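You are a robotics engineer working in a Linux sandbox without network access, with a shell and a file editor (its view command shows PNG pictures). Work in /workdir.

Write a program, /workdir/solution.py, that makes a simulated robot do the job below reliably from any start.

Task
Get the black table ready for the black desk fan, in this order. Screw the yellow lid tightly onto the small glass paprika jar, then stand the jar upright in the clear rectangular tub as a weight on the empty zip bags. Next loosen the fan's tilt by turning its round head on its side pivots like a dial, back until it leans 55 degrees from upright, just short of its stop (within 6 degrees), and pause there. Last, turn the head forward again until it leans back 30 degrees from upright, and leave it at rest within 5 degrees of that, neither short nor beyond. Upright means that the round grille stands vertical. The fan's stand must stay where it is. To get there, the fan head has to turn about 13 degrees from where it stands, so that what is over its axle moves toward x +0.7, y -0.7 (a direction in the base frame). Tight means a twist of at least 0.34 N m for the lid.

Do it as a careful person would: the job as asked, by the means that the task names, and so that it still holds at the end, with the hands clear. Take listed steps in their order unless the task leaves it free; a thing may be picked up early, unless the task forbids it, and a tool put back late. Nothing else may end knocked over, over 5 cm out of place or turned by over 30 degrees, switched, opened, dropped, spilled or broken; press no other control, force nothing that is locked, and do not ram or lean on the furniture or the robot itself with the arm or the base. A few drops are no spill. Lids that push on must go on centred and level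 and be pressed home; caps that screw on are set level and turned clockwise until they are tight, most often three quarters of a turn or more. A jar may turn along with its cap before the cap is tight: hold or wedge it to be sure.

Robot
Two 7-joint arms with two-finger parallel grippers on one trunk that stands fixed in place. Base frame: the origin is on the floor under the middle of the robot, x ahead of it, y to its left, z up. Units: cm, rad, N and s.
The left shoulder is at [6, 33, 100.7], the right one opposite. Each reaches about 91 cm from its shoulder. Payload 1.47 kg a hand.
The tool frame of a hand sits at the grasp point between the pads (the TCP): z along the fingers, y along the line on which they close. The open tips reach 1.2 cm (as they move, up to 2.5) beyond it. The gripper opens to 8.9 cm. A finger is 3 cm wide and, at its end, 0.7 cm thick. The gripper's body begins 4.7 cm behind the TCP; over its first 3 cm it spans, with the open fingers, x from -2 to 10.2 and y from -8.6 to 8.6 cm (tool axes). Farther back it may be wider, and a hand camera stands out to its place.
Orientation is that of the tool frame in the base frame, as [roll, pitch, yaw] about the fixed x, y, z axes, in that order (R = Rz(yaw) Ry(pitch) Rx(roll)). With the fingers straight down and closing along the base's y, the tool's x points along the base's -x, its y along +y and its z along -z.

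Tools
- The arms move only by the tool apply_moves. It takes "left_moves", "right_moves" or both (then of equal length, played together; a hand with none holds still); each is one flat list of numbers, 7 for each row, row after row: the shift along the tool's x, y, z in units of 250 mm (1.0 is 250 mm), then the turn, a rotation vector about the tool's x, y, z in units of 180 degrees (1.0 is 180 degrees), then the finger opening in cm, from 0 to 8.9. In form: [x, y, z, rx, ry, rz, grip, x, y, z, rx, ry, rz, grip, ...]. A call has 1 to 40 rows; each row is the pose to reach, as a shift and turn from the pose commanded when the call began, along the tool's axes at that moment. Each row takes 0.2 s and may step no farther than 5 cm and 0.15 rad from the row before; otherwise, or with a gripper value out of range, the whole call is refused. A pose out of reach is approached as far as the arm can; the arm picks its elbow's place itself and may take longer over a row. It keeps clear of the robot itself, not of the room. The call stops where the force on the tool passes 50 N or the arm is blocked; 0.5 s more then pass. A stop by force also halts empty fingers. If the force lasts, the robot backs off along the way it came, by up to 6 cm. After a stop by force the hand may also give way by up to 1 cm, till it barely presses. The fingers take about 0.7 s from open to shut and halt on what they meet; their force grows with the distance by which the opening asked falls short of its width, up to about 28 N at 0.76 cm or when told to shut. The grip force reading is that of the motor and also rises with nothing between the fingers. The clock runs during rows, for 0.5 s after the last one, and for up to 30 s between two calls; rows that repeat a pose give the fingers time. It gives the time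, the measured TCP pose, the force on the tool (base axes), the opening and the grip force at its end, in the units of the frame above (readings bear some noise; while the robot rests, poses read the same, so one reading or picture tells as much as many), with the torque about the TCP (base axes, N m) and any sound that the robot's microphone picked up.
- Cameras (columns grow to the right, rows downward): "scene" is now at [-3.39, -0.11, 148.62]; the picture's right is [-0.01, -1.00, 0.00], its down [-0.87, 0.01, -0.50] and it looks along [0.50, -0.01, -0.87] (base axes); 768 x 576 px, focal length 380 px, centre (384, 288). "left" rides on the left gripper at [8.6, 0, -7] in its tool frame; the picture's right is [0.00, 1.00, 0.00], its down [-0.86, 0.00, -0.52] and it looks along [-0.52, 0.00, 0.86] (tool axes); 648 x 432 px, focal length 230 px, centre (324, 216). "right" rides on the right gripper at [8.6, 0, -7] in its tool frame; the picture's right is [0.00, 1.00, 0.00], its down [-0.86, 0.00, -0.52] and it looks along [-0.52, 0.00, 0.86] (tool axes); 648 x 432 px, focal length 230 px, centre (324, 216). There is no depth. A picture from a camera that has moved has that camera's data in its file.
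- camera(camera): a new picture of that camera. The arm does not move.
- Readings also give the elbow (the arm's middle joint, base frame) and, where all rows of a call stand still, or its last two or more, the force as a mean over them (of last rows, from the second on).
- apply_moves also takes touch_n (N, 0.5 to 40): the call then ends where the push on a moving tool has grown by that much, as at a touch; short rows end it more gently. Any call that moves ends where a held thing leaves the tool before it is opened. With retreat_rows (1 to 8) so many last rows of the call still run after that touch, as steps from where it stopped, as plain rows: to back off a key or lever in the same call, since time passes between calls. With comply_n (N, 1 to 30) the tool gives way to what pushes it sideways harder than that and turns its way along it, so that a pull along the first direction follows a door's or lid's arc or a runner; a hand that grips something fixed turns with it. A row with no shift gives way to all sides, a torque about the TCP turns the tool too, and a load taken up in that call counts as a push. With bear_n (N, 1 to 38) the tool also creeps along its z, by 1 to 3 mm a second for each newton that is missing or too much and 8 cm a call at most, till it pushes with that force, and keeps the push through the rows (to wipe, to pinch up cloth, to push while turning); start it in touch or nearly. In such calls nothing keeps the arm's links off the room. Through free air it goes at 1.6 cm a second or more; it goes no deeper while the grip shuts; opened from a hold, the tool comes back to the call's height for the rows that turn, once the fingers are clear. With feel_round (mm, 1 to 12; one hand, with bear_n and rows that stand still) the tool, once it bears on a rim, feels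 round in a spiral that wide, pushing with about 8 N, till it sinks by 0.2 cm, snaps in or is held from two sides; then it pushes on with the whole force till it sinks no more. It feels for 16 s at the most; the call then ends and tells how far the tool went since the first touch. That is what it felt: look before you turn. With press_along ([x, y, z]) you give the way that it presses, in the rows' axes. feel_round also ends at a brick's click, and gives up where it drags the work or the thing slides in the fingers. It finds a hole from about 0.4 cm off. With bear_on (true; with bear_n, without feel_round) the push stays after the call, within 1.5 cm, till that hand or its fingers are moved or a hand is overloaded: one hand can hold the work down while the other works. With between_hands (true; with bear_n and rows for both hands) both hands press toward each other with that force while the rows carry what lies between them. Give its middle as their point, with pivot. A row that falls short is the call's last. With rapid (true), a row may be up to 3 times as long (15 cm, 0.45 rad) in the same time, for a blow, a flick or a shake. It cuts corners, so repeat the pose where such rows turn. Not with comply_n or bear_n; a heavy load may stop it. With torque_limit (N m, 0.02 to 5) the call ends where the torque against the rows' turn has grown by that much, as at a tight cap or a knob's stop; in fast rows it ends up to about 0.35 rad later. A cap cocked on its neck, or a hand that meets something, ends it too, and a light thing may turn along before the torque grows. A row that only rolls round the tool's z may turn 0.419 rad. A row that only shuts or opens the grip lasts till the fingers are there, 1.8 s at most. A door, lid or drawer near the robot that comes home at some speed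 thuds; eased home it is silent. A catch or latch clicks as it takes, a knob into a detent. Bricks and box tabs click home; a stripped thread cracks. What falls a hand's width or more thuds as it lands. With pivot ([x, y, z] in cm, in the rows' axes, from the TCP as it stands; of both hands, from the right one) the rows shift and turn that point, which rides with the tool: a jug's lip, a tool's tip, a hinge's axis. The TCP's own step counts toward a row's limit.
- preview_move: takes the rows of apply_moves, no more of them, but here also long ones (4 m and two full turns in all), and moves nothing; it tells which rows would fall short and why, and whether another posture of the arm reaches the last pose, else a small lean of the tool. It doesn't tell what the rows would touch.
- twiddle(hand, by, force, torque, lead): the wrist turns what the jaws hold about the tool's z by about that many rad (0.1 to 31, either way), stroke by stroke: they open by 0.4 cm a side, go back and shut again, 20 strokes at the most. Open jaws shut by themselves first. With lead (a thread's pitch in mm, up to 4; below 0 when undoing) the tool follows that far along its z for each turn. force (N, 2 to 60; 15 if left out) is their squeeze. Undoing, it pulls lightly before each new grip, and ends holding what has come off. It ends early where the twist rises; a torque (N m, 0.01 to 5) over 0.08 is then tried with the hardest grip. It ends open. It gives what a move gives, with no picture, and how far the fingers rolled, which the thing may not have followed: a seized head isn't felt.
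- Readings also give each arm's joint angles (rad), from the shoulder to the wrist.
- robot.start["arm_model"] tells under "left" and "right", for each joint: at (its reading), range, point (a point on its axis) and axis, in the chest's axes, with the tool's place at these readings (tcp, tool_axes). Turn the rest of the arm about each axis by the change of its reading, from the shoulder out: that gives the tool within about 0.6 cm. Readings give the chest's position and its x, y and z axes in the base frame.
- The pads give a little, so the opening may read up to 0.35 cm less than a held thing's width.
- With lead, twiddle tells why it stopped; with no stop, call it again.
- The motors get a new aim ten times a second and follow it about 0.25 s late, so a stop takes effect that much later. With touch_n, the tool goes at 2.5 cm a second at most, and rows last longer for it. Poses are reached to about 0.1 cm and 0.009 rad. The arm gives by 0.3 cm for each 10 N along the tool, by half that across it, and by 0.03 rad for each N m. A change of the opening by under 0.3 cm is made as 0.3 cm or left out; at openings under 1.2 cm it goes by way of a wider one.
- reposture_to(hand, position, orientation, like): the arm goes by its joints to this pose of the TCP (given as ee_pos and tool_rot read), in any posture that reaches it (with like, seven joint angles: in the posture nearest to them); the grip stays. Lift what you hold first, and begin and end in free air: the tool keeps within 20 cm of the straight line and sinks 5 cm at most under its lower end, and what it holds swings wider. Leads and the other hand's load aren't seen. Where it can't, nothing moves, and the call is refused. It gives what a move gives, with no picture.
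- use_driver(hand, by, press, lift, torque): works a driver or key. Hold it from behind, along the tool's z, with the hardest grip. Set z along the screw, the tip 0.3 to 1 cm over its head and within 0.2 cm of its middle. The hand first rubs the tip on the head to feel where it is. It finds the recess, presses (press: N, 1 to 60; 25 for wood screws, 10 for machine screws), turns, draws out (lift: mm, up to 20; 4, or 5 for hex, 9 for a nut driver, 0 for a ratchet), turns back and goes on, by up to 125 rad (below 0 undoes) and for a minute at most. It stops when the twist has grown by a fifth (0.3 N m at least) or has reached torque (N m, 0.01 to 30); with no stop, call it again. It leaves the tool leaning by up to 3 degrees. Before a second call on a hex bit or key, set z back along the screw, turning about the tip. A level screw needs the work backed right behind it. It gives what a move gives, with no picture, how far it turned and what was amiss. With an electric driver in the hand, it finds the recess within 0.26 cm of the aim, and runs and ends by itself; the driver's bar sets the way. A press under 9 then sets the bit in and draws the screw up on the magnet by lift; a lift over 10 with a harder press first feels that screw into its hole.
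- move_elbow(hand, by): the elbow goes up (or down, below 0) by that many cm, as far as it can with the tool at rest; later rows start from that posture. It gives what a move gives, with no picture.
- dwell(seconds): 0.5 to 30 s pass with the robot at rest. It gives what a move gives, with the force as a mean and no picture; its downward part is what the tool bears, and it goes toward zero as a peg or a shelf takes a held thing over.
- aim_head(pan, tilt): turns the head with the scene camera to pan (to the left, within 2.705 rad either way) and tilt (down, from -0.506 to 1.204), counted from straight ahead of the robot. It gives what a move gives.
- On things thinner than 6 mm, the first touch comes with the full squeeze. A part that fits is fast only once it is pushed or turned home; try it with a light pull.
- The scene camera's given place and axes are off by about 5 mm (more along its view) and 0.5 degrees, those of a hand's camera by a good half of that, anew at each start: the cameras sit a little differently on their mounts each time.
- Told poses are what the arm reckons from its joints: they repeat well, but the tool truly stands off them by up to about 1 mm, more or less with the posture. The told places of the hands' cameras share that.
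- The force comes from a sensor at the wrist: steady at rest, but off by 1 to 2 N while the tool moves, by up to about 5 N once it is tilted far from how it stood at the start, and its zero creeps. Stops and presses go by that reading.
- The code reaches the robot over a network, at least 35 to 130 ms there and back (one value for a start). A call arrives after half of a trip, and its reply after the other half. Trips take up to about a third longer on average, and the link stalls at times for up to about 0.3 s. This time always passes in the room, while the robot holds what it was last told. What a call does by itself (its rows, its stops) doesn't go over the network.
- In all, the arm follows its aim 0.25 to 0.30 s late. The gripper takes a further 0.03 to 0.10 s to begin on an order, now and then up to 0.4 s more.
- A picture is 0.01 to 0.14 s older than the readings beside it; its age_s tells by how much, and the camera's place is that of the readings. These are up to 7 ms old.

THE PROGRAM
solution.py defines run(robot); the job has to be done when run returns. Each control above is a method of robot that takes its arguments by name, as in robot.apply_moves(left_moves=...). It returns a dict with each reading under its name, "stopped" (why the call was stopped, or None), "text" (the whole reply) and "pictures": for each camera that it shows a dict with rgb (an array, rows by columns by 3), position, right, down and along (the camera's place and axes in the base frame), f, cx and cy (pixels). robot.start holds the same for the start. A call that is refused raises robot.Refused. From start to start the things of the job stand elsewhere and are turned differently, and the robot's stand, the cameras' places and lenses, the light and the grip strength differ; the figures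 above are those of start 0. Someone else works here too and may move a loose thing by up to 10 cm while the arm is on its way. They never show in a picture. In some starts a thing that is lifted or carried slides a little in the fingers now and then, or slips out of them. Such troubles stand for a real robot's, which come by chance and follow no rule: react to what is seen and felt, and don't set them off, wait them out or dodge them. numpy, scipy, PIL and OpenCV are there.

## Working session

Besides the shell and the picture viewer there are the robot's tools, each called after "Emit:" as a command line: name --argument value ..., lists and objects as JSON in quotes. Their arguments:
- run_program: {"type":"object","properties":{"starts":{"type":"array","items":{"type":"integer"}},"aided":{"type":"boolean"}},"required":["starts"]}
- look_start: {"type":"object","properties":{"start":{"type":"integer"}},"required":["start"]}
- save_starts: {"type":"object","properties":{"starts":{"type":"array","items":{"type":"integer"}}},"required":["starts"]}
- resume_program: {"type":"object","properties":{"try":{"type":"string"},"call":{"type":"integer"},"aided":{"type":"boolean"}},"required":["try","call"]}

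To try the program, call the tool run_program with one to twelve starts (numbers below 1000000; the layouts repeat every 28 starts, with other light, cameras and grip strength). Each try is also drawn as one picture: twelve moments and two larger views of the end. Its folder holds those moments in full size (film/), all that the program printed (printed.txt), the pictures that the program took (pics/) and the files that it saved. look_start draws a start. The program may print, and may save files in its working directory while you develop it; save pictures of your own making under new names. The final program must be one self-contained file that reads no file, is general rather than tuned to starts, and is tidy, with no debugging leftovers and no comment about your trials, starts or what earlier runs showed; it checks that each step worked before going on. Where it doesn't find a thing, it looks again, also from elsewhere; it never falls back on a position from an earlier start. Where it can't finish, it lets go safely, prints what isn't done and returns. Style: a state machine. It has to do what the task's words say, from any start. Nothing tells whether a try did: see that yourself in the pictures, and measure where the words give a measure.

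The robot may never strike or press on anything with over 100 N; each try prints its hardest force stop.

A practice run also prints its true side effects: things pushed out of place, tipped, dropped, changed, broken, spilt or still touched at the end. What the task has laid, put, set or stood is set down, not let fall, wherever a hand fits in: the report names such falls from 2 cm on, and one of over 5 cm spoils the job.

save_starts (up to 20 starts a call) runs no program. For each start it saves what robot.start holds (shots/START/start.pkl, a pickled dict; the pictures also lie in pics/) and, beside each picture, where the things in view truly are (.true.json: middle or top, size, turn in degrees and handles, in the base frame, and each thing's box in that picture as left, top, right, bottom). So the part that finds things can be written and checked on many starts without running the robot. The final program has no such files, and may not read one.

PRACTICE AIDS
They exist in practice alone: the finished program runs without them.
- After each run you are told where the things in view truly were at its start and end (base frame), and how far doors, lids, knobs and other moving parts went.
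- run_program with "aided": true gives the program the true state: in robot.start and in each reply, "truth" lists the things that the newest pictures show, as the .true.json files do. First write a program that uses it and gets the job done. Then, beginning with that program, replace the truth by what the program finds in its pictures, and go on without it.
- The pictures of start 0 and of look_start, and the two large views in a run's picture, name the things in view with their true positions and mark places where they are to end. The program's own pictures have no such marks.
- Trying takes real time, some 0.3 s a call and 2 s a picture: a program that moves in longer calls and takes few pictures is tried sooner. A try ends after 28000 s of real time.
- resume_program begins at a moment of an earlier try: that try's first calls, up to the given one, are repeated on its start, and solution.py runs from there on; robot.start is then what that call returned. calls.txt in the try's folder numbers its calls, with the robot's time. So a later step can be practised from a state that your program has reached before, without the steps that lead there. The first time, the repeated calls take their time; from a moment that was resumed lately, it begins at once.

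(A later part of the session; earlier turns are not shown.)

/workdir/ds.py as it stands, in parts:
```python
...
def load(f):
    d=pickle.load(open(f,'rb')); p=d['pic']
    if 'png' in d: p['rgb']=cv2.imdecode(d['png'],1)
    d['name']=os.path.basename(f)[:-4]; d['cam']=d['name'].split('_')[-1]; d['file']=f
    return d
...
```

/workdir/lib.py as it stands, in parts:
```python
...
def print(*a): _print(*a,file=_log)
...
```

View /workdir/v/a.png

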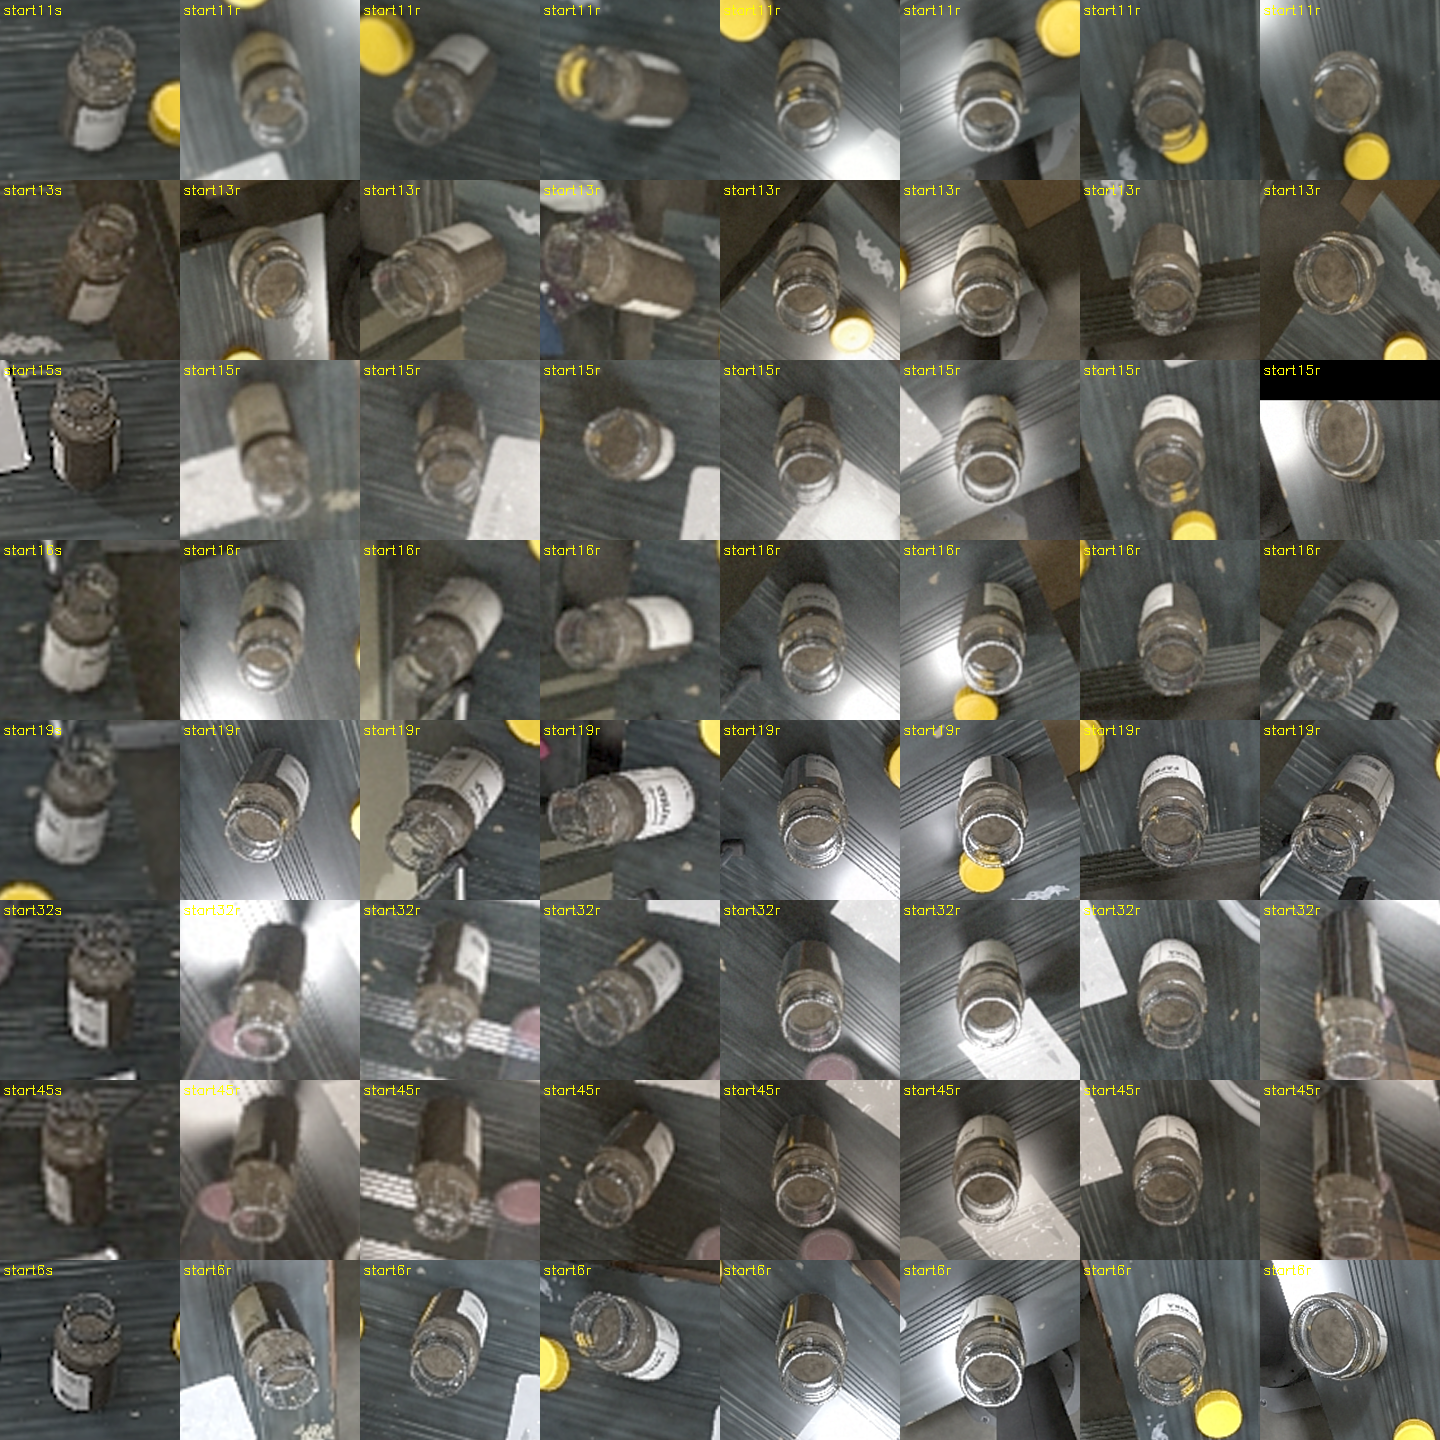

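```bash
cd /workdir; ls; cat src/00_head.py src/10_vis.py src/20_body.py
```

```text
build.sh
ds.py
e1.py
e2.py
e3.py
e4.py
e5.py
e6.py
e7.py
e8.py
kin.py
lg.sh
lib.py
log.txt
mk.sh
mont.py
ov.py
pics
pm.py
runs
shots
slip.py
solution.py
src
start0
t1.py
t2.py
t3.py
tab.py
v
"""Screw the lid onto the paprika jar, stand the jar in the tub, work the fan's tilt.

Lengths are in cm, angles in rad, forces in N, all in the robot's base frame.
"""
import math
from dataclasses import dataclass, replace

import cv2
import numpy as np
from scipy.optimize import least_squares
from scipy.spatial.transform import Rotation

UP = np.array([0.0, 0.0, 1.0])

# The things of the job.
TABLE_Z = 72.0
LID_RADIUS, LID_HEIGHT = 1.95, 1.8
JAR_RADIUS, JAR_HEIGHT, CAPPED_HEIGHT = 2.15, 10.0, 10.4
TUB_LENGTH, TUB_WIDTH, TUB_HEIGHT = 25.6, 14.5, 6.4
FAN_RADIUS, FAN_AXLE_HEIGHT = 8.8, 10.6

# What is asked.
BACK_TILT, FINAL_TILT = math.radians(55), math.radians(30)
TIGHT_TORQUE = 0.34

# The robot.
SHOULDER = {"left": np.array([6.0, 33.0, 100.7]), "right": np.array([6.0, -33.0, 100.7])}
WIDE_OPEN = 8.9
FINGERTIP = 2.4


class Setback(Exception):
    """A step did not work out."""


# ---------------------------------------------------------------- geometry

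def unit(v):
    v = np.asarray(v, float)
    return v / np.linalg.norm(v)


def heading(angle):
    return np.array([math.cos(angle), math.sin(angle), 0.0])


def azimuth(v):
    return math.atan2(v[1], v[0])


def level_distance(p, q):
    return math.hypot(p[0] - q[0], p[1] - q[1])


def at_height(p, z):
    return np.array([p[0], p[1], z], float)


def frame(z, x):
    """Tool axes with the fingers along z and the camera as nearly as can be toward x."""
    z = unit(z)
    x = unit(x - z * np.dot(x, z))
    return np.column_stack([x, np.cross(z, x), z])


def down(yaw):
    """Fingers straight down, the camera on the side that yaw points to."""
    return frame(-UP, heading(yaw))


def to_lean_and_yaw(axes):
    """Tool axes as a lean from straight down and a yaw within the wrist's range."""
    normal = np.cross(-UP, axes[:, 2])
    size = np.linalg.norm(normal)
    lean = normal / size * math.atan2(size, -axes[2, 2]) if size > 1e-9 else np.zeros(3)
    yaw = azimuth(Rotation.from_rotvec(-lean).apply(axes[:, 0]))
    return np.array([lean[0], lean[1], yaw - math.tau if yaw > 2.6 else yaw])


def from_lean_and_yaw(c):
    return Rotation.from_rotvec([c[0], c[1], 0]).as_matrix() @ down(c[2])


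def circle(centre, radius, u=(1, 0, 0), v=(0, 1, 0), count=36):
    t = np.linspace(0, math.tau, count, endpoint=False)[:, None]
    return centre + radius * (np.cos(t) * u + np.sin(t) * v)


@dataclass
class Fan:
    """The fan: middle of its axle, the way that it leans back to, and how far."""
    pivot: np.ndarray
    yaw: float
    tilt: float

    @property
    def back(self):
        return heading(self.yaw)

    @property
    def axle(self):
        return heading(self.yaw + math.pi / 2)

    @property
    def top(self):
        return self.back * math.sin(self.tilt) + UP * math.cos(self.tilt)

    @property
    def front(self):
        return UP * math.sin(self.tilt) - self.back * math.cos(self.tilt)

    def point(self, up, out):
        return self.pivot + self.top * up + self.front * out

    def ring(self, radius, out, count=36):
        return circle(self.point(0, out), radius, self.axle, self.top, count)

    def outline(self):
        rings = [(FAN_RADIUS, 0), (7.7, 2), (5, 2.8), (2.5, 3), (7.7, -2.3), (3, -7)]
        posts = [self.pivot + self.axle * side - UP * drop - self.back * drop * 0.22
                 for side in (-10.3, 10.3) for drop in range(-1, 11)]
        return np.vstack([self.ring(*r) for r in rings] + posts)


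@dataclass
class Tub:
    """The tub: middle of its foot and the way of its long sides."""
    middle: np.ndarray
    yaw: float

    def outline(self):
        along, across = heading(self.yaw) * TUB_LENGTH / 2, heading(self.yaw + math.pi / 2) * TUB_WIDTH / 2
        t = np.linspace(-1, 1, 20)[:, None]
        sides = [along * t + across * s for s in (-1, 1)] + [across * t + along * s for s in (-1, 1)]
        return np.vstack(sides) + self.middle + UP * TUB_HEIGHT


def jar_outline(foot):
    return np.vstack([circle(foot + UP * h, JAR_RADIUS, count=16) for h in np.linspace(1, JAR_HEIGHT, 7)])


def cup_outline(foot):
    return np.vstack([circle(foot + UP * h, 2.7 + 0.11 * h, count=24) for h in np.linspace(1, 15, 8)])


def clearance(position, axes, opening, points):
    """Least distance from the hand, taken as a few boxes in tool axes, to the points."""
    half = opening / 2
    boxes = [((-1.5, -half - 1.6, -2.5), (1.5, half + 1.6, FINGERTIP)),
             ((-2.0, -half / 2 - 6.3, -9.0), (2.0, half / 2 + 6.3, -2.5)),
             ((0.0, -4.5, -11.0), (10.2, 4.5, -4.7)),
             ((-4.5, -4.5, -25.0), (4.5, 4.5, -8.0))]
    local = (points - position) @ axes
    least = math.inf
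    for low, high in boxes:
        beyond = np.maximum(np.array(low) - local, local - np.array(high))
        gap = np.linalg.norm(np.maximum(beyond, 0), axis=1) + np.minimum(beyond.max(axis=1), 0)
        least = min(least, gap.min())
    return least


# ---------------------------------------------------------------- seeing

class View:
    def __init__(self, picture, camera):
        self.picture, self.camera = picture, camera


# ---------------------------------------------------------------- the robot

class Body:
    """Moves and readings of the robot, in terms of poses in the base frame."""

    def __init__(self, robot):
        self.robot = robot
        self.reading = robot.start
        self.opening = {hand: WIDE_OPEN for hand in SHOULDER}

    def do(self, control, **arguments):
        try:
            self.reading = getattr(self.robot, control)(**arguments)
        except self.robot.Refused as refusal:
            raise Setback(f"{control} was refused: {refusal}") from None
        return self.reading

    def position(self, hand):
        return np.array(self.reading[hand + "_ee_pos"], float)

    def axes(self, hand):
        return Rotation.from_euler("xyz", self.reading[hand + "_tool_rot"]).as_matrix()

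    def force(self, hand):
        return np.array(self.reading[hand + "_wrist_force"], float)

    def twist(self, hand):
        return self.reading[hand + "_moment"][2]

    def width(self, hand):
        return self.reading[hand + "_gripper_width"]

    def rows(self, hand, steps, **options):
        """Play rows of (shift in cm, turn in rad), both in tool axes; tells why they stopped."""
        moves = []
        for shift, turn in steps:
            moves += [*np.divide(shift, 25), *np.divide(turn, math.pi), self.opening[hand]]
        return self.do("apply_moves", **{hand + "_moves": [float(v) for v in moves]}, **options)["stopped"]

    def hold_still(self, hand, count=1, **options):
        return self.rows(hand, [(np.zeros(3), np.zeros(3))] * count, **options)

    def set_grip(self, hand, opening):
        self.opening[hand] = opening
        self.hold_still(hand)
        return self.width(hand)

    def glide(self, hand, position, axes=None, step=4.0, settle=0, **options):
        """Go straight to a pose; tells why the move stopped, or None."""
        axes = self.axes(hand) if axes is None else axes
        for _ in range(6):
            here, now = self.position(hand), self.axes(hand)
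            start = to_lean_and_yaw(now)
            change = to_lean_and_yaw(axes) - start
            count = max(1, math.ceil(np.linalg.norm(position - here) / step),
                        math.ceil((abs(change[2]) + np.linalg.norm(change[:2])) / 0.13))
            shares = [k / count for k in range(1, count + 1)] + [1.0] * settle
            last_part = len(shares) <= 36
            steps = [(now.T @ (position - here) * s,
                      Rotation.from_matrix(now.T @ from_lean_and_yaw(start + change * s)).as_rotvec())
                     for s in (shares if last_part else shares[:24])]
            stopped = self.rows(hand, steps, **options)
            if stopped or last_part:
                break
        return stopped

    def move(self, hand, position, axes=None, within=0.6, **options):
        """Go straight to a pose through free air and make sure that the hand got there."""
        axes = self.axes(hand) if axes is None else axes
        for _ in range(3):
            stopped = self.glide(hand, position, axes, **options)
            if stopped:
                raise Setback(f"the {hand} hand was stopped: {stopped}")
            turned = Rotation.from_matrix(axes.T @ self.axes(hand)).magnitude()
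            if np.linalg.norm(self.position(hand) - position) < within and turned < within / 15 + 0.01:
                return
        raise Setback(f"the {hand} hand does not reach {np.round(position, 1)}")

    def rise(self, hand, z):
        if self.position(hand)[2] < z - 0.5:
            self.glide(hand, at_height(self.position(hand), z))

    def reposture(self, hand, position, axes, like):
        orientation = Rotation.from_matrix(axes).as_euler("xyz")
        reply = self.do("reposture_to", hand=hand, position=[float(v) for v in position],
                        orientation=[float(v) for v in orientation], like=like)
        if reply["stopped"]:
            raise Setback(f"the {hand} arm was stopped: {reply['stopped']}")

    def picture(self, camera):
        return View(self.robot.camera(camera=camera)["pictures"][camera], camera)

    def look(self, hand, target, direction, distance, yaw):
        """A picture of the target, seen along the direction and clear of the hand's own fingers."""
        in_tool = frame([-math.sin(0.36), 0, math.cos(0.36)], heading(0))
        axes = frame(direction, heading(yaw)) @ in_tool.T
        position = target - unit(direction) * distance - axes @ np.array([8.6, 0, -7])
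        self.move(hand, position, axes, within=3.0, settle=1)
        return self.picture(hand)
```

```bash
cd /workdir; cat src/30_job.py src/90_dev.py src/95_truth.py build.sh ds.py lg.sh
```

```text
# ---------------------------------------------------------------- the job

TRAVEL_Z = 103.0
PARKED = {"left": (np.array([24.0, 50.0, 113.0]), 0.3), "right": (np.array([40.0, -38.0, 106.0]), -0.5)}
POSTURE = {"left": [-0.5, -0.7, -0.1, 2.2, 0.0, 1.6, 0.0], "right": [-0.2, -0.5, 0.0, 2.2, 0.0, 1.4, 0.3]}
SIDE_GRIP_POSTURE = [0.5, 0.8, 0.6, 2.1, -2.4, 1.4, 2.5]
WRIST_YAWS = np.arange(-3.1, 2.15, 0.1)


class Job:
    """The state machine. Each state is a method that returns the next one."""

    def __init__(self, robot):
        self.body = Body(robot)
        self.lid = self.jar = self.tub = self.fan = None
        self.side = 0.0

    def run(self):
        state = self.survey
        while state:
            note('STATE', state.__name__)
            try:
                state = state()
            except Setback as e:
                note('SETBACK', e)
                self.body.do("dwell", seconds=2)
                for c in ("scene", "left", "right"): self.body.picture(c)
                self.tries = getattr(self, 'tries', 0) + 1
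                t = _T['lid']; j = _T['paprika jar']
                if self.tries > 2 or t['tilt'] > 5 or j['tilt'] > 5: return
                on = t['centre'][2] > 80
                if self.body.width("right") > 3 and self.body.opening["right"] == 0: return
                self.body.set_grip("left", 7); self.body.set_grip("right", 7)
                if self.body.axes("left")[2, 2] > -0.5: self.body.move("left", self.body.position("left") - self.body.axes("left")[:, 2] * 7)
                self.body.rise("right", TRAVEL_Z)
                self.survey()
                state = self.pick_jar if on else self.pick_lid

    def park(self, hand):
        self.body.rise(hand, TRAVEL_Z)
        position, yaw = PARKED[hand]
        self.body.opening[hand] = WIDE_OPEN
        self.body.reposture(hand, position, down(yaw), POSTURE[hand])

    def survey(self):
        body = self.body
        for hand in SHOULDER:
            self.park(hand)
        body.do("aim_head", pan=-0.1, tilt=1.0)
        views = [body.picture("scene")]
        views.append(body.look("right", np.array([45.0, -12, TABLE_Z]), [0.1, 0.55, -1], 42, -1.8))
        views.append(body.look("right", np.array([45.0, -8, TABLE_Z]), [0.55, 0.0, -1], 42, -2.9))
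        views.append(body.look("right", np.array([45.0, -10, TABLE_Z]), [0.1, -0.45, -1], 40, -2.9))
        self.cup = find_cup(views)
        self.lid, self.jar, self.tub, self.fan = find_lid(views), find_jar(views), find_tub(views), find_fan(views)
        return self.locate_jar

    def locate_jar(self):
        body = self.body
        views = []
        for turn in (-2.4, -0.5, 1.4):
            body.move("right", self.jar + UP * 19, down(turn), settle=1)
            views.append(body.picture("right"))
        self.jar = find_jar(views)
        return self.pick_lid

    def pick_lid(self):
        body = self.body
        body.opening["right"] = 6.0
        for _ in range(4):
            around = np.vstack([jar_outline(self.jar), self.fan.outline(), self.tub.outline(), cup_outline(self.cup)])
            grasp = self.lid + UP * 2.65
            yaw = max(WRIST_YAWS, key=lambda y: min(clearance(grasp, down(y), 6.0, around), 3.0) - 0.05 * abs(y + 0.5))
            note('lid yaw', yaw, clearance(grasp, down(yaw), 6.0, around))
            views = []
            for turn in sorted((-2.4, -0.5, 1.4), key=lambda y: -abs(y - yaw)):
                body.move("right", self.lid + UP * 18, down(turn), settle=1)
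                views.append(body.picture("right"))
            seen = find_lid(views)
            if level_distance(seen, self.lid) > 2:
                self.lid = seen
                continue
            self.lid = seen
            body.move("right", self.lid + UP * 18, down(yaw))
            body.move("right", self.lid + UP * 8, settle=1)
            seen = find_lid([body.picture("right")])
            if level_distance(seen, self.lid) > 0.5:
                self.lid = seen
                body.rise("right", TABLE_Z + 18)
                continue
            body.glide("right", self.lid + UP * 2.65, touch_n=4)
            body.picture("right")
            body.set_grip("right", 0)
            body.picture("right")
            body.move("right", self.lid + UP * 20)
            return self.hold_jar

    def side_grip(self, foot, side):
        along = heading(side) * math.cos(0.26) - UP * math.sin(0.26)
        return foot + UP * 3.5 - along * 0.8, frame(along, UP)

    def hold_jar(self):
        body = self.body
        for _ in range(4):
            around = np.vstack([self.fan.outline(), self.tub.outline(), cup_outline(self.cup)])
            straight = azimuth(self.jar - SHOULDER["left"])

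            def room(side):
                position, axes = self.side_grip(self.jar, side)
                return min(clearance(position - axes[:, 2] * back, axes, 7.0, around) for back in (0, 4, 8))
            self.side = max(straight + np.arange(0.45, 1.06, 0.05), key=lambda s: min(room(s), 3) - 0.2 * abs(s - straight - 0.55))
            note('side', self.side, self.side - straight, room(self.side))
            position, axes = self.side_grip(self.jar, self.side)
            along = axes[:, 2]
            body.move("right", at_height(self.jar + heading(self.side - 1.2) * 16, 95), down(self.side))
            body.opening["left"] = 7.0
            body.reposture("left", position - along * 10 + UP * 15, axes, SIDE_GRIP_POSTURE)
            body.picture("left")
            body.move("left", position - along * 6, axes, settle=1)
            seen = find_jar([body.picture("left"), body.picture("right")])
            if level_distance(seen, self.jar) > 0.8:
                self.jar = seen
                body.move("left", position - along * 10 + UP * 15, axes)
                self.park("left")
                continue
            body.move("left", position, axes, step=1.5, within=0.15)
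            body.picture("left")
            body.set_grip("left", 0)
            body.picture("left")
            return self.seat_lid

    def seat_lid(self):
        body = self.body
        body.move("right", self.jar + UP * 21, down(self.side + 0.6), settle=1)
        body.picture("right")
        body.move("right", self.jar + UP * 13.4, within=0.15, settle=1)
        body.picture("right"), body.picture("left")
        body.hold_still("right", 3, bear_n=10, feel_round=4)
        note(body.reading["text"].split("head pan")[-1][:400])
        body.picture("left")
        return self.screw_lid

    def screw_lid(self):
        body = self.body
        over = body.position("right")
        for stroke in range(10):
            stopped = body.rows("right", [(np.zeros(3), UP * 0.1 * k) for k in range(1, 13)], bear_n=8, torque_limit=0.25)
            body.picture("left")
            if stopped:
                break
            body.set_grip("right", 5.2)
            body.move("right", at_height(over, TABLE_Z + 11.2), down(self.side + 0.6), within=0.15)
            body.set_grip("right", 0)
        body.set_grip("right", 5.2)
        body.move("right", at_height(over, TABLE_Z + 11.0), down(self.side + 0.5), within=0.15)
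        rest = body.twist("right")
        body.set_grip("right", 0)
        for _ in range(36):
            body.rows("right", [(np.zeros(3), UP * 0.025)])
            if body.twist("right") - rest > 0.5:
                break
        body.set_grip("right", 5.8)
        body.rise("right", TABLE_Z + 21)
        body.set_grip("left", 7.0)
        along = body.axes("left")[:, 2]
        body.move("left", body.position("left") - along * 7)
        body.move("left", body.position("left") - along * 3 + UP * 15)
        self.jar = at_height(over, TABLE_Z)
        body.move("right", at_height(self.jar + heading(self.side - 1.2) * 16, TRAVEL_Z))
        self.park("left")
        return self.pick_jar

    def pick_jar(self):
        body = self.body
        views = [body.picture("scene")]
        self.tub = find_tub(views)
        for _ in range(4):
            body.opening["right"] = 6.5
            around = np.vstack([self.fan.outline(), self.tub.outline(), cup_outline(self.cup)])
            grasp = self.jar + UP * 6.6
            yaw = max(WRIST_YAWS, key=lambda y: min(clearance(grasp, down(y), 6.5, around), 3.0) - 0.05 * abs(y + 0.5))
            note('jar yaw', yaw, clearance(grasp, down(yaw), 6.5, around))
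            body.move("right", self.jar + UP * 21, down(yaw), settle=1)
            body.picture("right")
            body.move("right", self.jar + UP * 14, settle=1)
            seen = find_jar([body.picture("right")])
            if level_distance(seen, self.jar) > 0.5:
                self.jar = seen
                body.rise("right", TABLE_Z + 21)
                continue
            body.move("right", self.jar + UP * 6.6, touch_n=4)
            body.set_grip("right", 0)
            body.picture("right")
            body.move("right", self.jar + UP * 16)
            body.picture("right")
            return self.place_jar

    def place_jar(self):
        body = self.body
        for _ in range(4):
            goal = self.tub.middle
            body.move("right", goal + UP * 16, down(self.tub.yaw), step=2.5, settle=1, within=2)
            seen = find_tub([body.picture("right"), body.picture("scene")])
            moved = level_distance(seen.middle, self.tub.middle)
            self.tub = seen
            if moved < 1.5:
                break
        body.glide("right", goal + UP * 8.5)
        body.glide("right", goal + UP * 5, touch_n=3, step=0.2)
        body.set_grip("right", 6.5)
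        body.rise("right", TABLE_Z + 21)
        body.picture("right")
        self.park("right")
        return self.tilt_back

    def fan_views(self):
        body, fan = self.body, self.fan
        body.opening["right"] = WIDE_OPEN
        views = [body.picture("scene")]
        views.append(body.look("right", fan.pivot, fan.axle * 0.8 + fan.back * 0.3 - UP * 0.8, 27, fan.yaw - 1.7))
        views.append(body.look("right", fan.pivot, fan.axle * 0.1 + fan.back * 0.1 - UP, 25, fan.yaw - 1.57))
        views.append(body.look("right", fan.pivot, fan.back * 0.8 + fan.axle * 0.1 - UP * 0.8, 27, fan.yaw - 2.0))
        body.rise("right", TRAVEL_Z)
        return views

    def push_head(self, hand, axes, up, out, target, foot):
        body, fan = self.body, self.fan
        sense = math.copysign(1, target - fan.tilt)
        reach = axes[:, 2] * FINGERTIP
        contact = fan.point(up, out)
        line = unit(at_height(fan.pivot + fan.back * foot, TABLE_Z) - contact)
        body.opening[hand] = 0
        body.move(hand, contact - reach - axes[:, 2] * 14, axes)
        body.move(hand, contact - reach - line * 2, axes)
        body.do("dwell", seconds=0.5)
        free = body.force(hand)
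        body.glide(hand, contact - reach + line * 1.5, axes, step=0.15, touch_n=2)
        for _ in range(30):
            tip = body.position(hand) + reach - fan.pivot
            tip -= fan.axle * (tip @ fan.axle)
            push = free - body.force(hand)
            radial = unit(tip)
            tangent = np.cross(fan.axle, radial) * sense
            line = unit(fan.back * foot - UP * FAN_AXLE_HEIGHT - tip)
            wanted = max(push @ tangent, 3) * (line @ radial) / (line @ tangent)
            ease = np.clip((wanted - push @ radial) / 60, -0.15, 0.15)
            tilt = math.atan2(tip @ fan.back, tip[2]) + math.asin(out / np.linalg.norm(tip)) * math.copysign(1, up) + (math.pi if up < 0 else 0)
            left = (target - tilt) * sense * np.linalg.norm(tip)
            note('push', round(math.degrees(tilt), 1), np.round(push, 1), truth('fan head')['now'])
            if left < 0.05:
                break
            body.glide(hand, body.position(hand) + tangent * min(0.3, left) + radial * ease, axes, settle=2)
        body.glide(hand, body.position(hand) - line * 3, axes)
        body.move(hand, body.position(hand) - axes[:, 2] * 14, axes)

    def tilt_back(self):
        body = self.body
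        self.fan = fan = find_fan(self.fan_views())
        axes = frame(heading(azimuth(fan.pivot - SHOULDER["right"])) * 0.15 - UP, fan.axle)
        self.push_head("right", axes, 8.4, 0.68, BACK_TILT, 7.5)
        body.do("dwell", seconds=4)
        return self.tilt_forward

    def tilt_forward(self):
        body = self.body
        self.fan = fan = find_fan(self.fan_views())
        along = fan.axle * math.sin(0.52) - UP * math.cos(0.52)
        axes = frame(along, fan.back)
        stop = at_height(fan.pivot + fan.axle * 2.5 + fan.back * 13.4, TABLE_Z + 1.2) - along * FINGERTIP
        body.opening["right"] = 0
        body.move("right", stop + fan.back * 3 + UP * 24, axes)
        body.move("right", stop + fan.back * 1.5 + UP * 4)
        body.glide("right", stop + fan.back * 1.5, step=0.5, touch_n=4)
        body.glide("right", stop, step=0.2)
        self.push_head("left", frame(fan.back * math.sin(0.6) - UP * math.cos(0.6), fan.axle), -6.5, 2.25, FINAL_TILT, 0.5)
        body.move("right", stop + fan.back * 1.5)
        body.move("right", stop + fan.back * 3 + UP * 24)
        self.park("left")
        self.fan = find_fan(self.fan_views())
        self.park("right")


def run(robot):
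    Job(robot).run()


# ---- dev shim
import pickle, inspect, time as _time
_log = open('log.txt', 'w', buffering=1)
_T = {}
_PICS = []
_S = ['']
def note(*a):
    if a[0] == 'STATE': _S[0] = a[1]
    print(*a, file=_log)
def truth(n): return _T.get(n, {'now': None})
class _Spy:
    def __init__(s, r):
        s.r, s.start, s.Refused, s.n, s.last = r, r.start, r.Refused, 0, {}
        s.see(r.start); s.read = r.start
    def see(s, r):
        for t in r.get('truth') or []:
            _T[t['name']] = t
        for k in ('lid', 'paprika jar', 'clear tub', 'fan head', 'clear cup'):
            if k in _T:
                t = _T[k]; v = (t['centre'], t.get('tilt'), t.get('yaw', t.get('now')))
                if s.last.get(k) != v: note('      T', k, *v)
                s.last[k] = v
    def __getattr__(s, name):
        def f(**kw):
            r = getattr(s.r, name)(**kw); s.n += 1
            st = [x.function for x in inspect.stack(0)[2:8] if x.function not in ('run', 'do', 'rows', 'glide', '<module>', '_job_run')]
            h = 'left' if 'left_moves' in kw or kw.get('hand') == 'left' or kw.get('camera') == 'left' else 'right'
            if name == 'camera':
                c = kw['camera']; nm = '%03d_%s_%s' % (s.n, _S[0], c)
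                note(s.n, 'pic', nm)
                p = r['pictures'][c]
                d = {'pic': {k: np.array(v) for k, v in p.items() if k != 'rgb'}, 'png': cv2.imencode('.png', p['rgb'])[1], 'truth': r.get('truth'), 'known': dict(_T),
                     'read': {k: v for k, v in s.read.items() if k.startswith(('left', 'right'))}}
                pickle.dump(d, open(nm + '.pkl', 'wb'))
            else:
                s.read = r
                opt = {k: v for k, v in kw.items() if not k.endswith('_moves') and k not in ('like', 'hand', 'position', 'orientation')}
                note(s.n, '/'.join(st[:2]), h[0], opt or '', r[h + '_ee_pos'], 'yaw %.2f' % to_lean_and_yaw(Rotation.from_euler('xyz', r[h + '_tool_rot']).as_matrix())[2], 'F', r[h + '_wrist_force'], 'Mz', r[h + '_moment'][2], 'w', r[h + '_gripper_width'], ('STOP ' + r['stopped'][:150]) if r['stopped'] else '',
                     *[l for l in r['text'].split('\n') if 'sound' in l.lower() or 'heard' in l.lower()])
            s.see(r)
            return r
        return f
_job_run = run
def run(robot):
    try:
        _job_run(_Spy(robot))
    except Exception:
        import traceback; note(traceback.format_exc()); print(traceback.format_exc()[-300:])
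    note('cpu', _time.process_time())
def find_lid(v): return at_height(_T['lid']['centre'], TABLE_Z)
def find_jar(v): return at_height(_T['paprika jar']['centre'], TABLE_Z)
def find_tub(v):
    t = _T['clear tub']; return Tub(at_height(t['centre'], TABLE_Z), (math.radians(t['yaw'])) % math.pi - math.pi / 2)
def find_fan(v):
    t = _T['fan head']; return Fan(np.array(t['pivot']), azimuth(t['axis']) - math.pi / 2, math.radians(t['now']))
def find_cup(v): return at_height(_T['clear cup']['centre'], TABLE_Z)
#!/bin/bash
cd /workdir
case $1 in
 truth) cat src/00_head.py src/10_vis.py src/20_body.py src/30_job.py src/90_dev.py src/95_truth.py > solution.py;;
 dev) cat src/00_head.py src/10_vis.py src/20_body.py src/30_job.py src/90_dev.py > solution.py;;
 final) cat src/00_head.py src/10_vis.py src/20_body.py src/30_job.py | grep -v '^ *note(' > solution.py;;
esac
python -c "import ast;ast.parse(open('solution.py').read())"
import pickle,glob,cv2,numpy as np,os,sys
def load(f):
    d=pickle.load(open(f,'rb')); p=d['pic']
    if 'png' in d: p['rgb']=cv2.imdecode(d['png'],1)
    d['name']=os.path.basename(f)[:-4]; d['cam']=d['name'].split('_')[-1]; d['file']=f
    return d
def sheet(ims,cols,out='v/a.png'):
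    h=max(i.shape[0] for i in ims);w=max(i.shape[1] for i in ims)
    ims=[cv2.copyMakeBorder(i,0,h-i.shape[0],0,w-i.shape[1],0) for i in ims]
    while len(ims)%cols: ims.append(ims[0]*0)
    cv2.imwrite(out,np.vstack([np.hstack(ims[k:k+cols]) for k in range(0,len(ims),cols)]))
def label(i,t):
    i=np.ascontiguousarray(i); cv2.putText(i,t,(3,14),0,0.45,(0,255,255),1); return i
if __name__=='__main__':
    cols=int(sys.argv[1]);sc=float(sys.argv[2]);ims=[]
    for f in sys.argv[3:]:
        d=load(f); i=d['pic']['rgb'][...,::-1]
        ims.append(label(cv2.resize((255*(i/255.)**0.75).astype(np.uint8),(int(648*sc),int(432*sc)),interpolation=cv2.INTER_AREA),d['name']))
    sheet(ims,cols)
def pr(p,P):
    d=np.asarray(P,float)-p['position']; z=d@p['along']
    return np.stack([p['cx']+p['f']*(d@p['right'])/z,p['cy']+p['f']*(d@p['down'])/z],-1)
def cut(d,P,half,size,curves=(),gamma=0.7):
    p=d['pic']; c=pr(p,P); half=half*p['f']/((np.asarray(P)-p['position'])@p['along']); s=size/2/half
    M=np.array([[s,0,size/2-s*c[0]],[0,s,size/2-s*c[1]]])
    im=cv2.warpAffine(np.ascontiguousarray(p['rgb'][...,::-1]),M,(size,size),flags=cv2.INTER_CUBIC)
    im=(255*(im/255.)**gamma).astype(np.uint8)
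    cols=[(0,0,255),(0,255,0),(255,128,0),(0,255,255),(255,0,255),(255,255,0)]
    for k,Q in enumerate(curves):
        for q in np.atleast_2d(pr(p,Q))@M[:,:2].T+M[:,2]: cv2.circle(im,(int(q[0]*16),int(q[1]*16)),12,cols[k%6],-1,cv2.LINE_AA,4)
    return im
#!/bin/bash
# lg.sh run from to
grep -v ' pic ' $1/log.txt | awk "/$2/{f=1} f{print} /$3/{if(f&&!/$2/)exit}" | sed "s/hold_still\///; s/paprika //; s/stopped in row//; s/the commanded pose.*//; s/{'touch_n'/{t/" | cut -c1-${4:-150} | awk '{printf "%s%s", (/^ /?" |":"\n"), $0}' | tr -s ' ' | cut -c1-330; echo
```

```bash
cd /workdir; ls runs/ runs/014_start0 runs/016_start6 shots/0 shots/0/pics; python ds.py 4 0.62 runs/016_start6/*.pkl; python - <<'E'
import ds,glob,json
d=ds.load(sorted(glob.glob('runs/016_start6/*.pkl'))[0])
print(d['pic'].keys())
for k,v in d['known'].items(): print(v)
E
```

```text
runs/:
003_start0
004_start0
005_start0
006_start0
007_start1
007_start14
007_start2
007_start24
007_start29
007_start57
008_start0
009_start0
010_start0
011_start0
012_start0
013_start0
014_start0
015_start1
015_start10
015_start12
015_start17
015_start2
015_start20
015_start3
015_start4
015_start5
015_start7
016_start11
016_start13
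016_start15
016_start16
016_start19
016_start32
016_start45
016_start6
016_start8
016_start9
017_start15

runs/014_start0:
004__run_code_scene.pkl
005__run_code_left.pkl
007_survey_right.pkl
009_survey_right.pkl
011__run_code_right.pkl
013__run_code_right.pkl
015__run_code_right.pkl
018__run_code_right.pkl
020__run_code_right.pkl
022__run_code_right.pkl
025__run_code_right.pkl
027__run_code_right.pkl
029__run_code_right.pkl
032__run_code_left.pkl
034__run_code_left.pkl
035__run_code_right.pkl
037__run_code_left.pkl
039__run_code_left.pkl
041__run_code_right.pkl
043__run_code_right.pkl
044__run_code_left.pkl
046__run_code_left.pkl
048__run_code_left.pkl
054__run_code_left.pkl
059__run_code_left.pkl
064__run_code_left.pkl
092__run_code_scene.pkl
093__run_code_left.pkl
095__run_code_right.pkl
097__run_code_right.pkl
100__run_code_right.pkl
102__run_code_right.pkl
104__run_code_right.pkl
105__run_code_scene.pkl
106__run_code_left.pkl
111__run_code_right.pkl
114__run_code_scene.pkl
115__run_code_left.pkl
116_tilt_back_scene.pkl
118_fan_views_right.pkl
120_fan_views_right.pkl
122_fan_views_right.pkl
140_tilt_forward_scene.pkl
142_fan_views_right.pkl
144_fan_views_right.pkl
146_fan_views_right.pkl
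175_tilt_forward_scene.pkl
177_fan_views_right.pkl
179_fan_views_right.pkl
181_fan_views_right.pkl
calls.txt
film
film.png
log.txt
pics
printed.txt
solution.py

runs/016_start6:
004_survey_scene.pkl
006_survey_right.pkl
008_survey_right.pkl
010_survey_right.pkl
012_locate_jar_right.pkl
014_locate_jar_right.pkl
016_locate_jar_right.pkl
018_pick_lid_right.pkl
020_pick_lid_right.pkl
022_pick_lid_right.pkl
025_pick_lid_right.pkl
027_pick_lid_right.pkl
029_pick_lid_right.pkl
033_hold_jar_scene.pkl
034_hold_jar_left.pkl
035_hold_jar_right.pkl
calls.txt
film
film.png
log.txt
pics
printed.txt
solution.py

shots/0:
pics
start.pkl

shots/0/pics:
000_left.json
000_left.png
000_left.true.json
000_right.json
000_right.png
000_right.true.json
000_scene.json
000_scene.png
000_scene.true.json
dict_keys(['position', 'right', 'down', 'along', 'f', 'cx', 'cy', 'age_s', 'rgb'])
{'name': 'paprika jar', 'centre': [37.2, -9.2, 77.0], 'size': [4.3, 4.3, 10.0], 'yaw': 138.0, 'tilt': 0, 'foot_top_z': [72.0, 82.0]}
{'name': 'clear tub', 'centre': [39.5, 20.6, 75.2], 'size': [14.5, 25.6, 6.4], 'yaw': -89.0, 'tilt': 0, 'foot_top_z': [72.0, 78.4]}
{'name': 'fan head', 'centre': [62.9, -19.3, 82.2], 'handles': [[66.8, -23.2, 89.1]], 'moves': 'turns', 'axis': [0.71, 0.7, 0.0], 'pivot': [62.7, -19.0, 82.6], 'now': 42.0, 'shut_open': [0.0, 60.0]}
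{'name': 'clear cup', 'centre': [62.7, 8.6, 79.5], 'size': [8.7, 8.5, 15.0], 'yaw': -90.0, 'tilt': 0, 'foot_top_z': [72.0, 87.0]}
{'name': 'box front flap', 'centre': [66.2, 30.1, 92.7], 'handles': [[70.2, 31.0, 92.8]], 'moves': 'turns', 'axis': [0.23, -0.97, 0.0], 'pivot': [61.7, 29.0, 92.7], 'now': -0.0, 'shut_open': [0.0, 170.0]}
{'name': 'glove pack', 'centre': [68.3, 30.3, 92.2], 'corners': [[81.7, 26.7, 93.1], [78.7, 39.4, 93.1], [59.0, 34.7, 86.6], [61.9, 22.1, 86.6]], 'top_z': 93.3, 'own_corners': [[59.0, 34.7, 86.6], [61.9, 22.1, 86.6], [81.7, 26.7, 93.1], [78.7, 39.4, 93.1]], 'lies_open': 0.84}
{'name': 'zip bag', 'centre': [34.4, 21.2, 72.4], 'corners': [[40.5, 17.1, 72.4], [40.6, 25.1, 72.4], [28.4, 25.2, 72.6], [28.3, 17.3, 72.4]], 'top_z': 72.7}
{'name': 'lid', 'centre': [40.0, -18.0, 72.9], 'size': [3.9, 3.9, 1.8], 'yaw': -90.0, 'tilt': 0, 'foot_top_z': [72.0, 73.8]}
{'name': 'box back flap', 'centre': [75.7, 32.3, 92.7], 'handles': [[71.7, 31.4, 92.8]], 'moves': 'turns', 'axis': [-0.23, 0.97, 0.0], 'pivot': [80.2, 33.4, 92.7], 'now': -0.0, 'shut_open': [0.0, 170.0]}
{'name': 'snack bag', 'centre': [38.6, 63.7, 77.1], 'size': [8.0, 12.2, 3.2], 'yaw': -130.0, 'tilt': 42, 'foot_top_z': [72.5, 81.7]}
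{'name': 'fan rotor', 'centre': [62.7, -19.1, 82.5], 'moves': 'turns', 'axis': [-0.52, 0.53, 0.67], 'pivot': [62.7, -19.0, 82.6], 'now': -0.0, 'shut_open': [0.0, 360.0]}
{'name': 'macaroni puff', 'centre': [32.3, 44.9, 73.1], 'size': [1.5, 1.5, 1.6], 'yaw': 83.0, 'tilt': 90, 'foot_top_z': [72.4, 73.9]}
{'name': 'pink bowl', 'centre': [38.8, 42.0, 76.4], 'size': [26.2, 26.2, 8.8], 'yaw': -90.0, 'tilt': 0, 'foot_top_z': [72.0, 80.8]}
```

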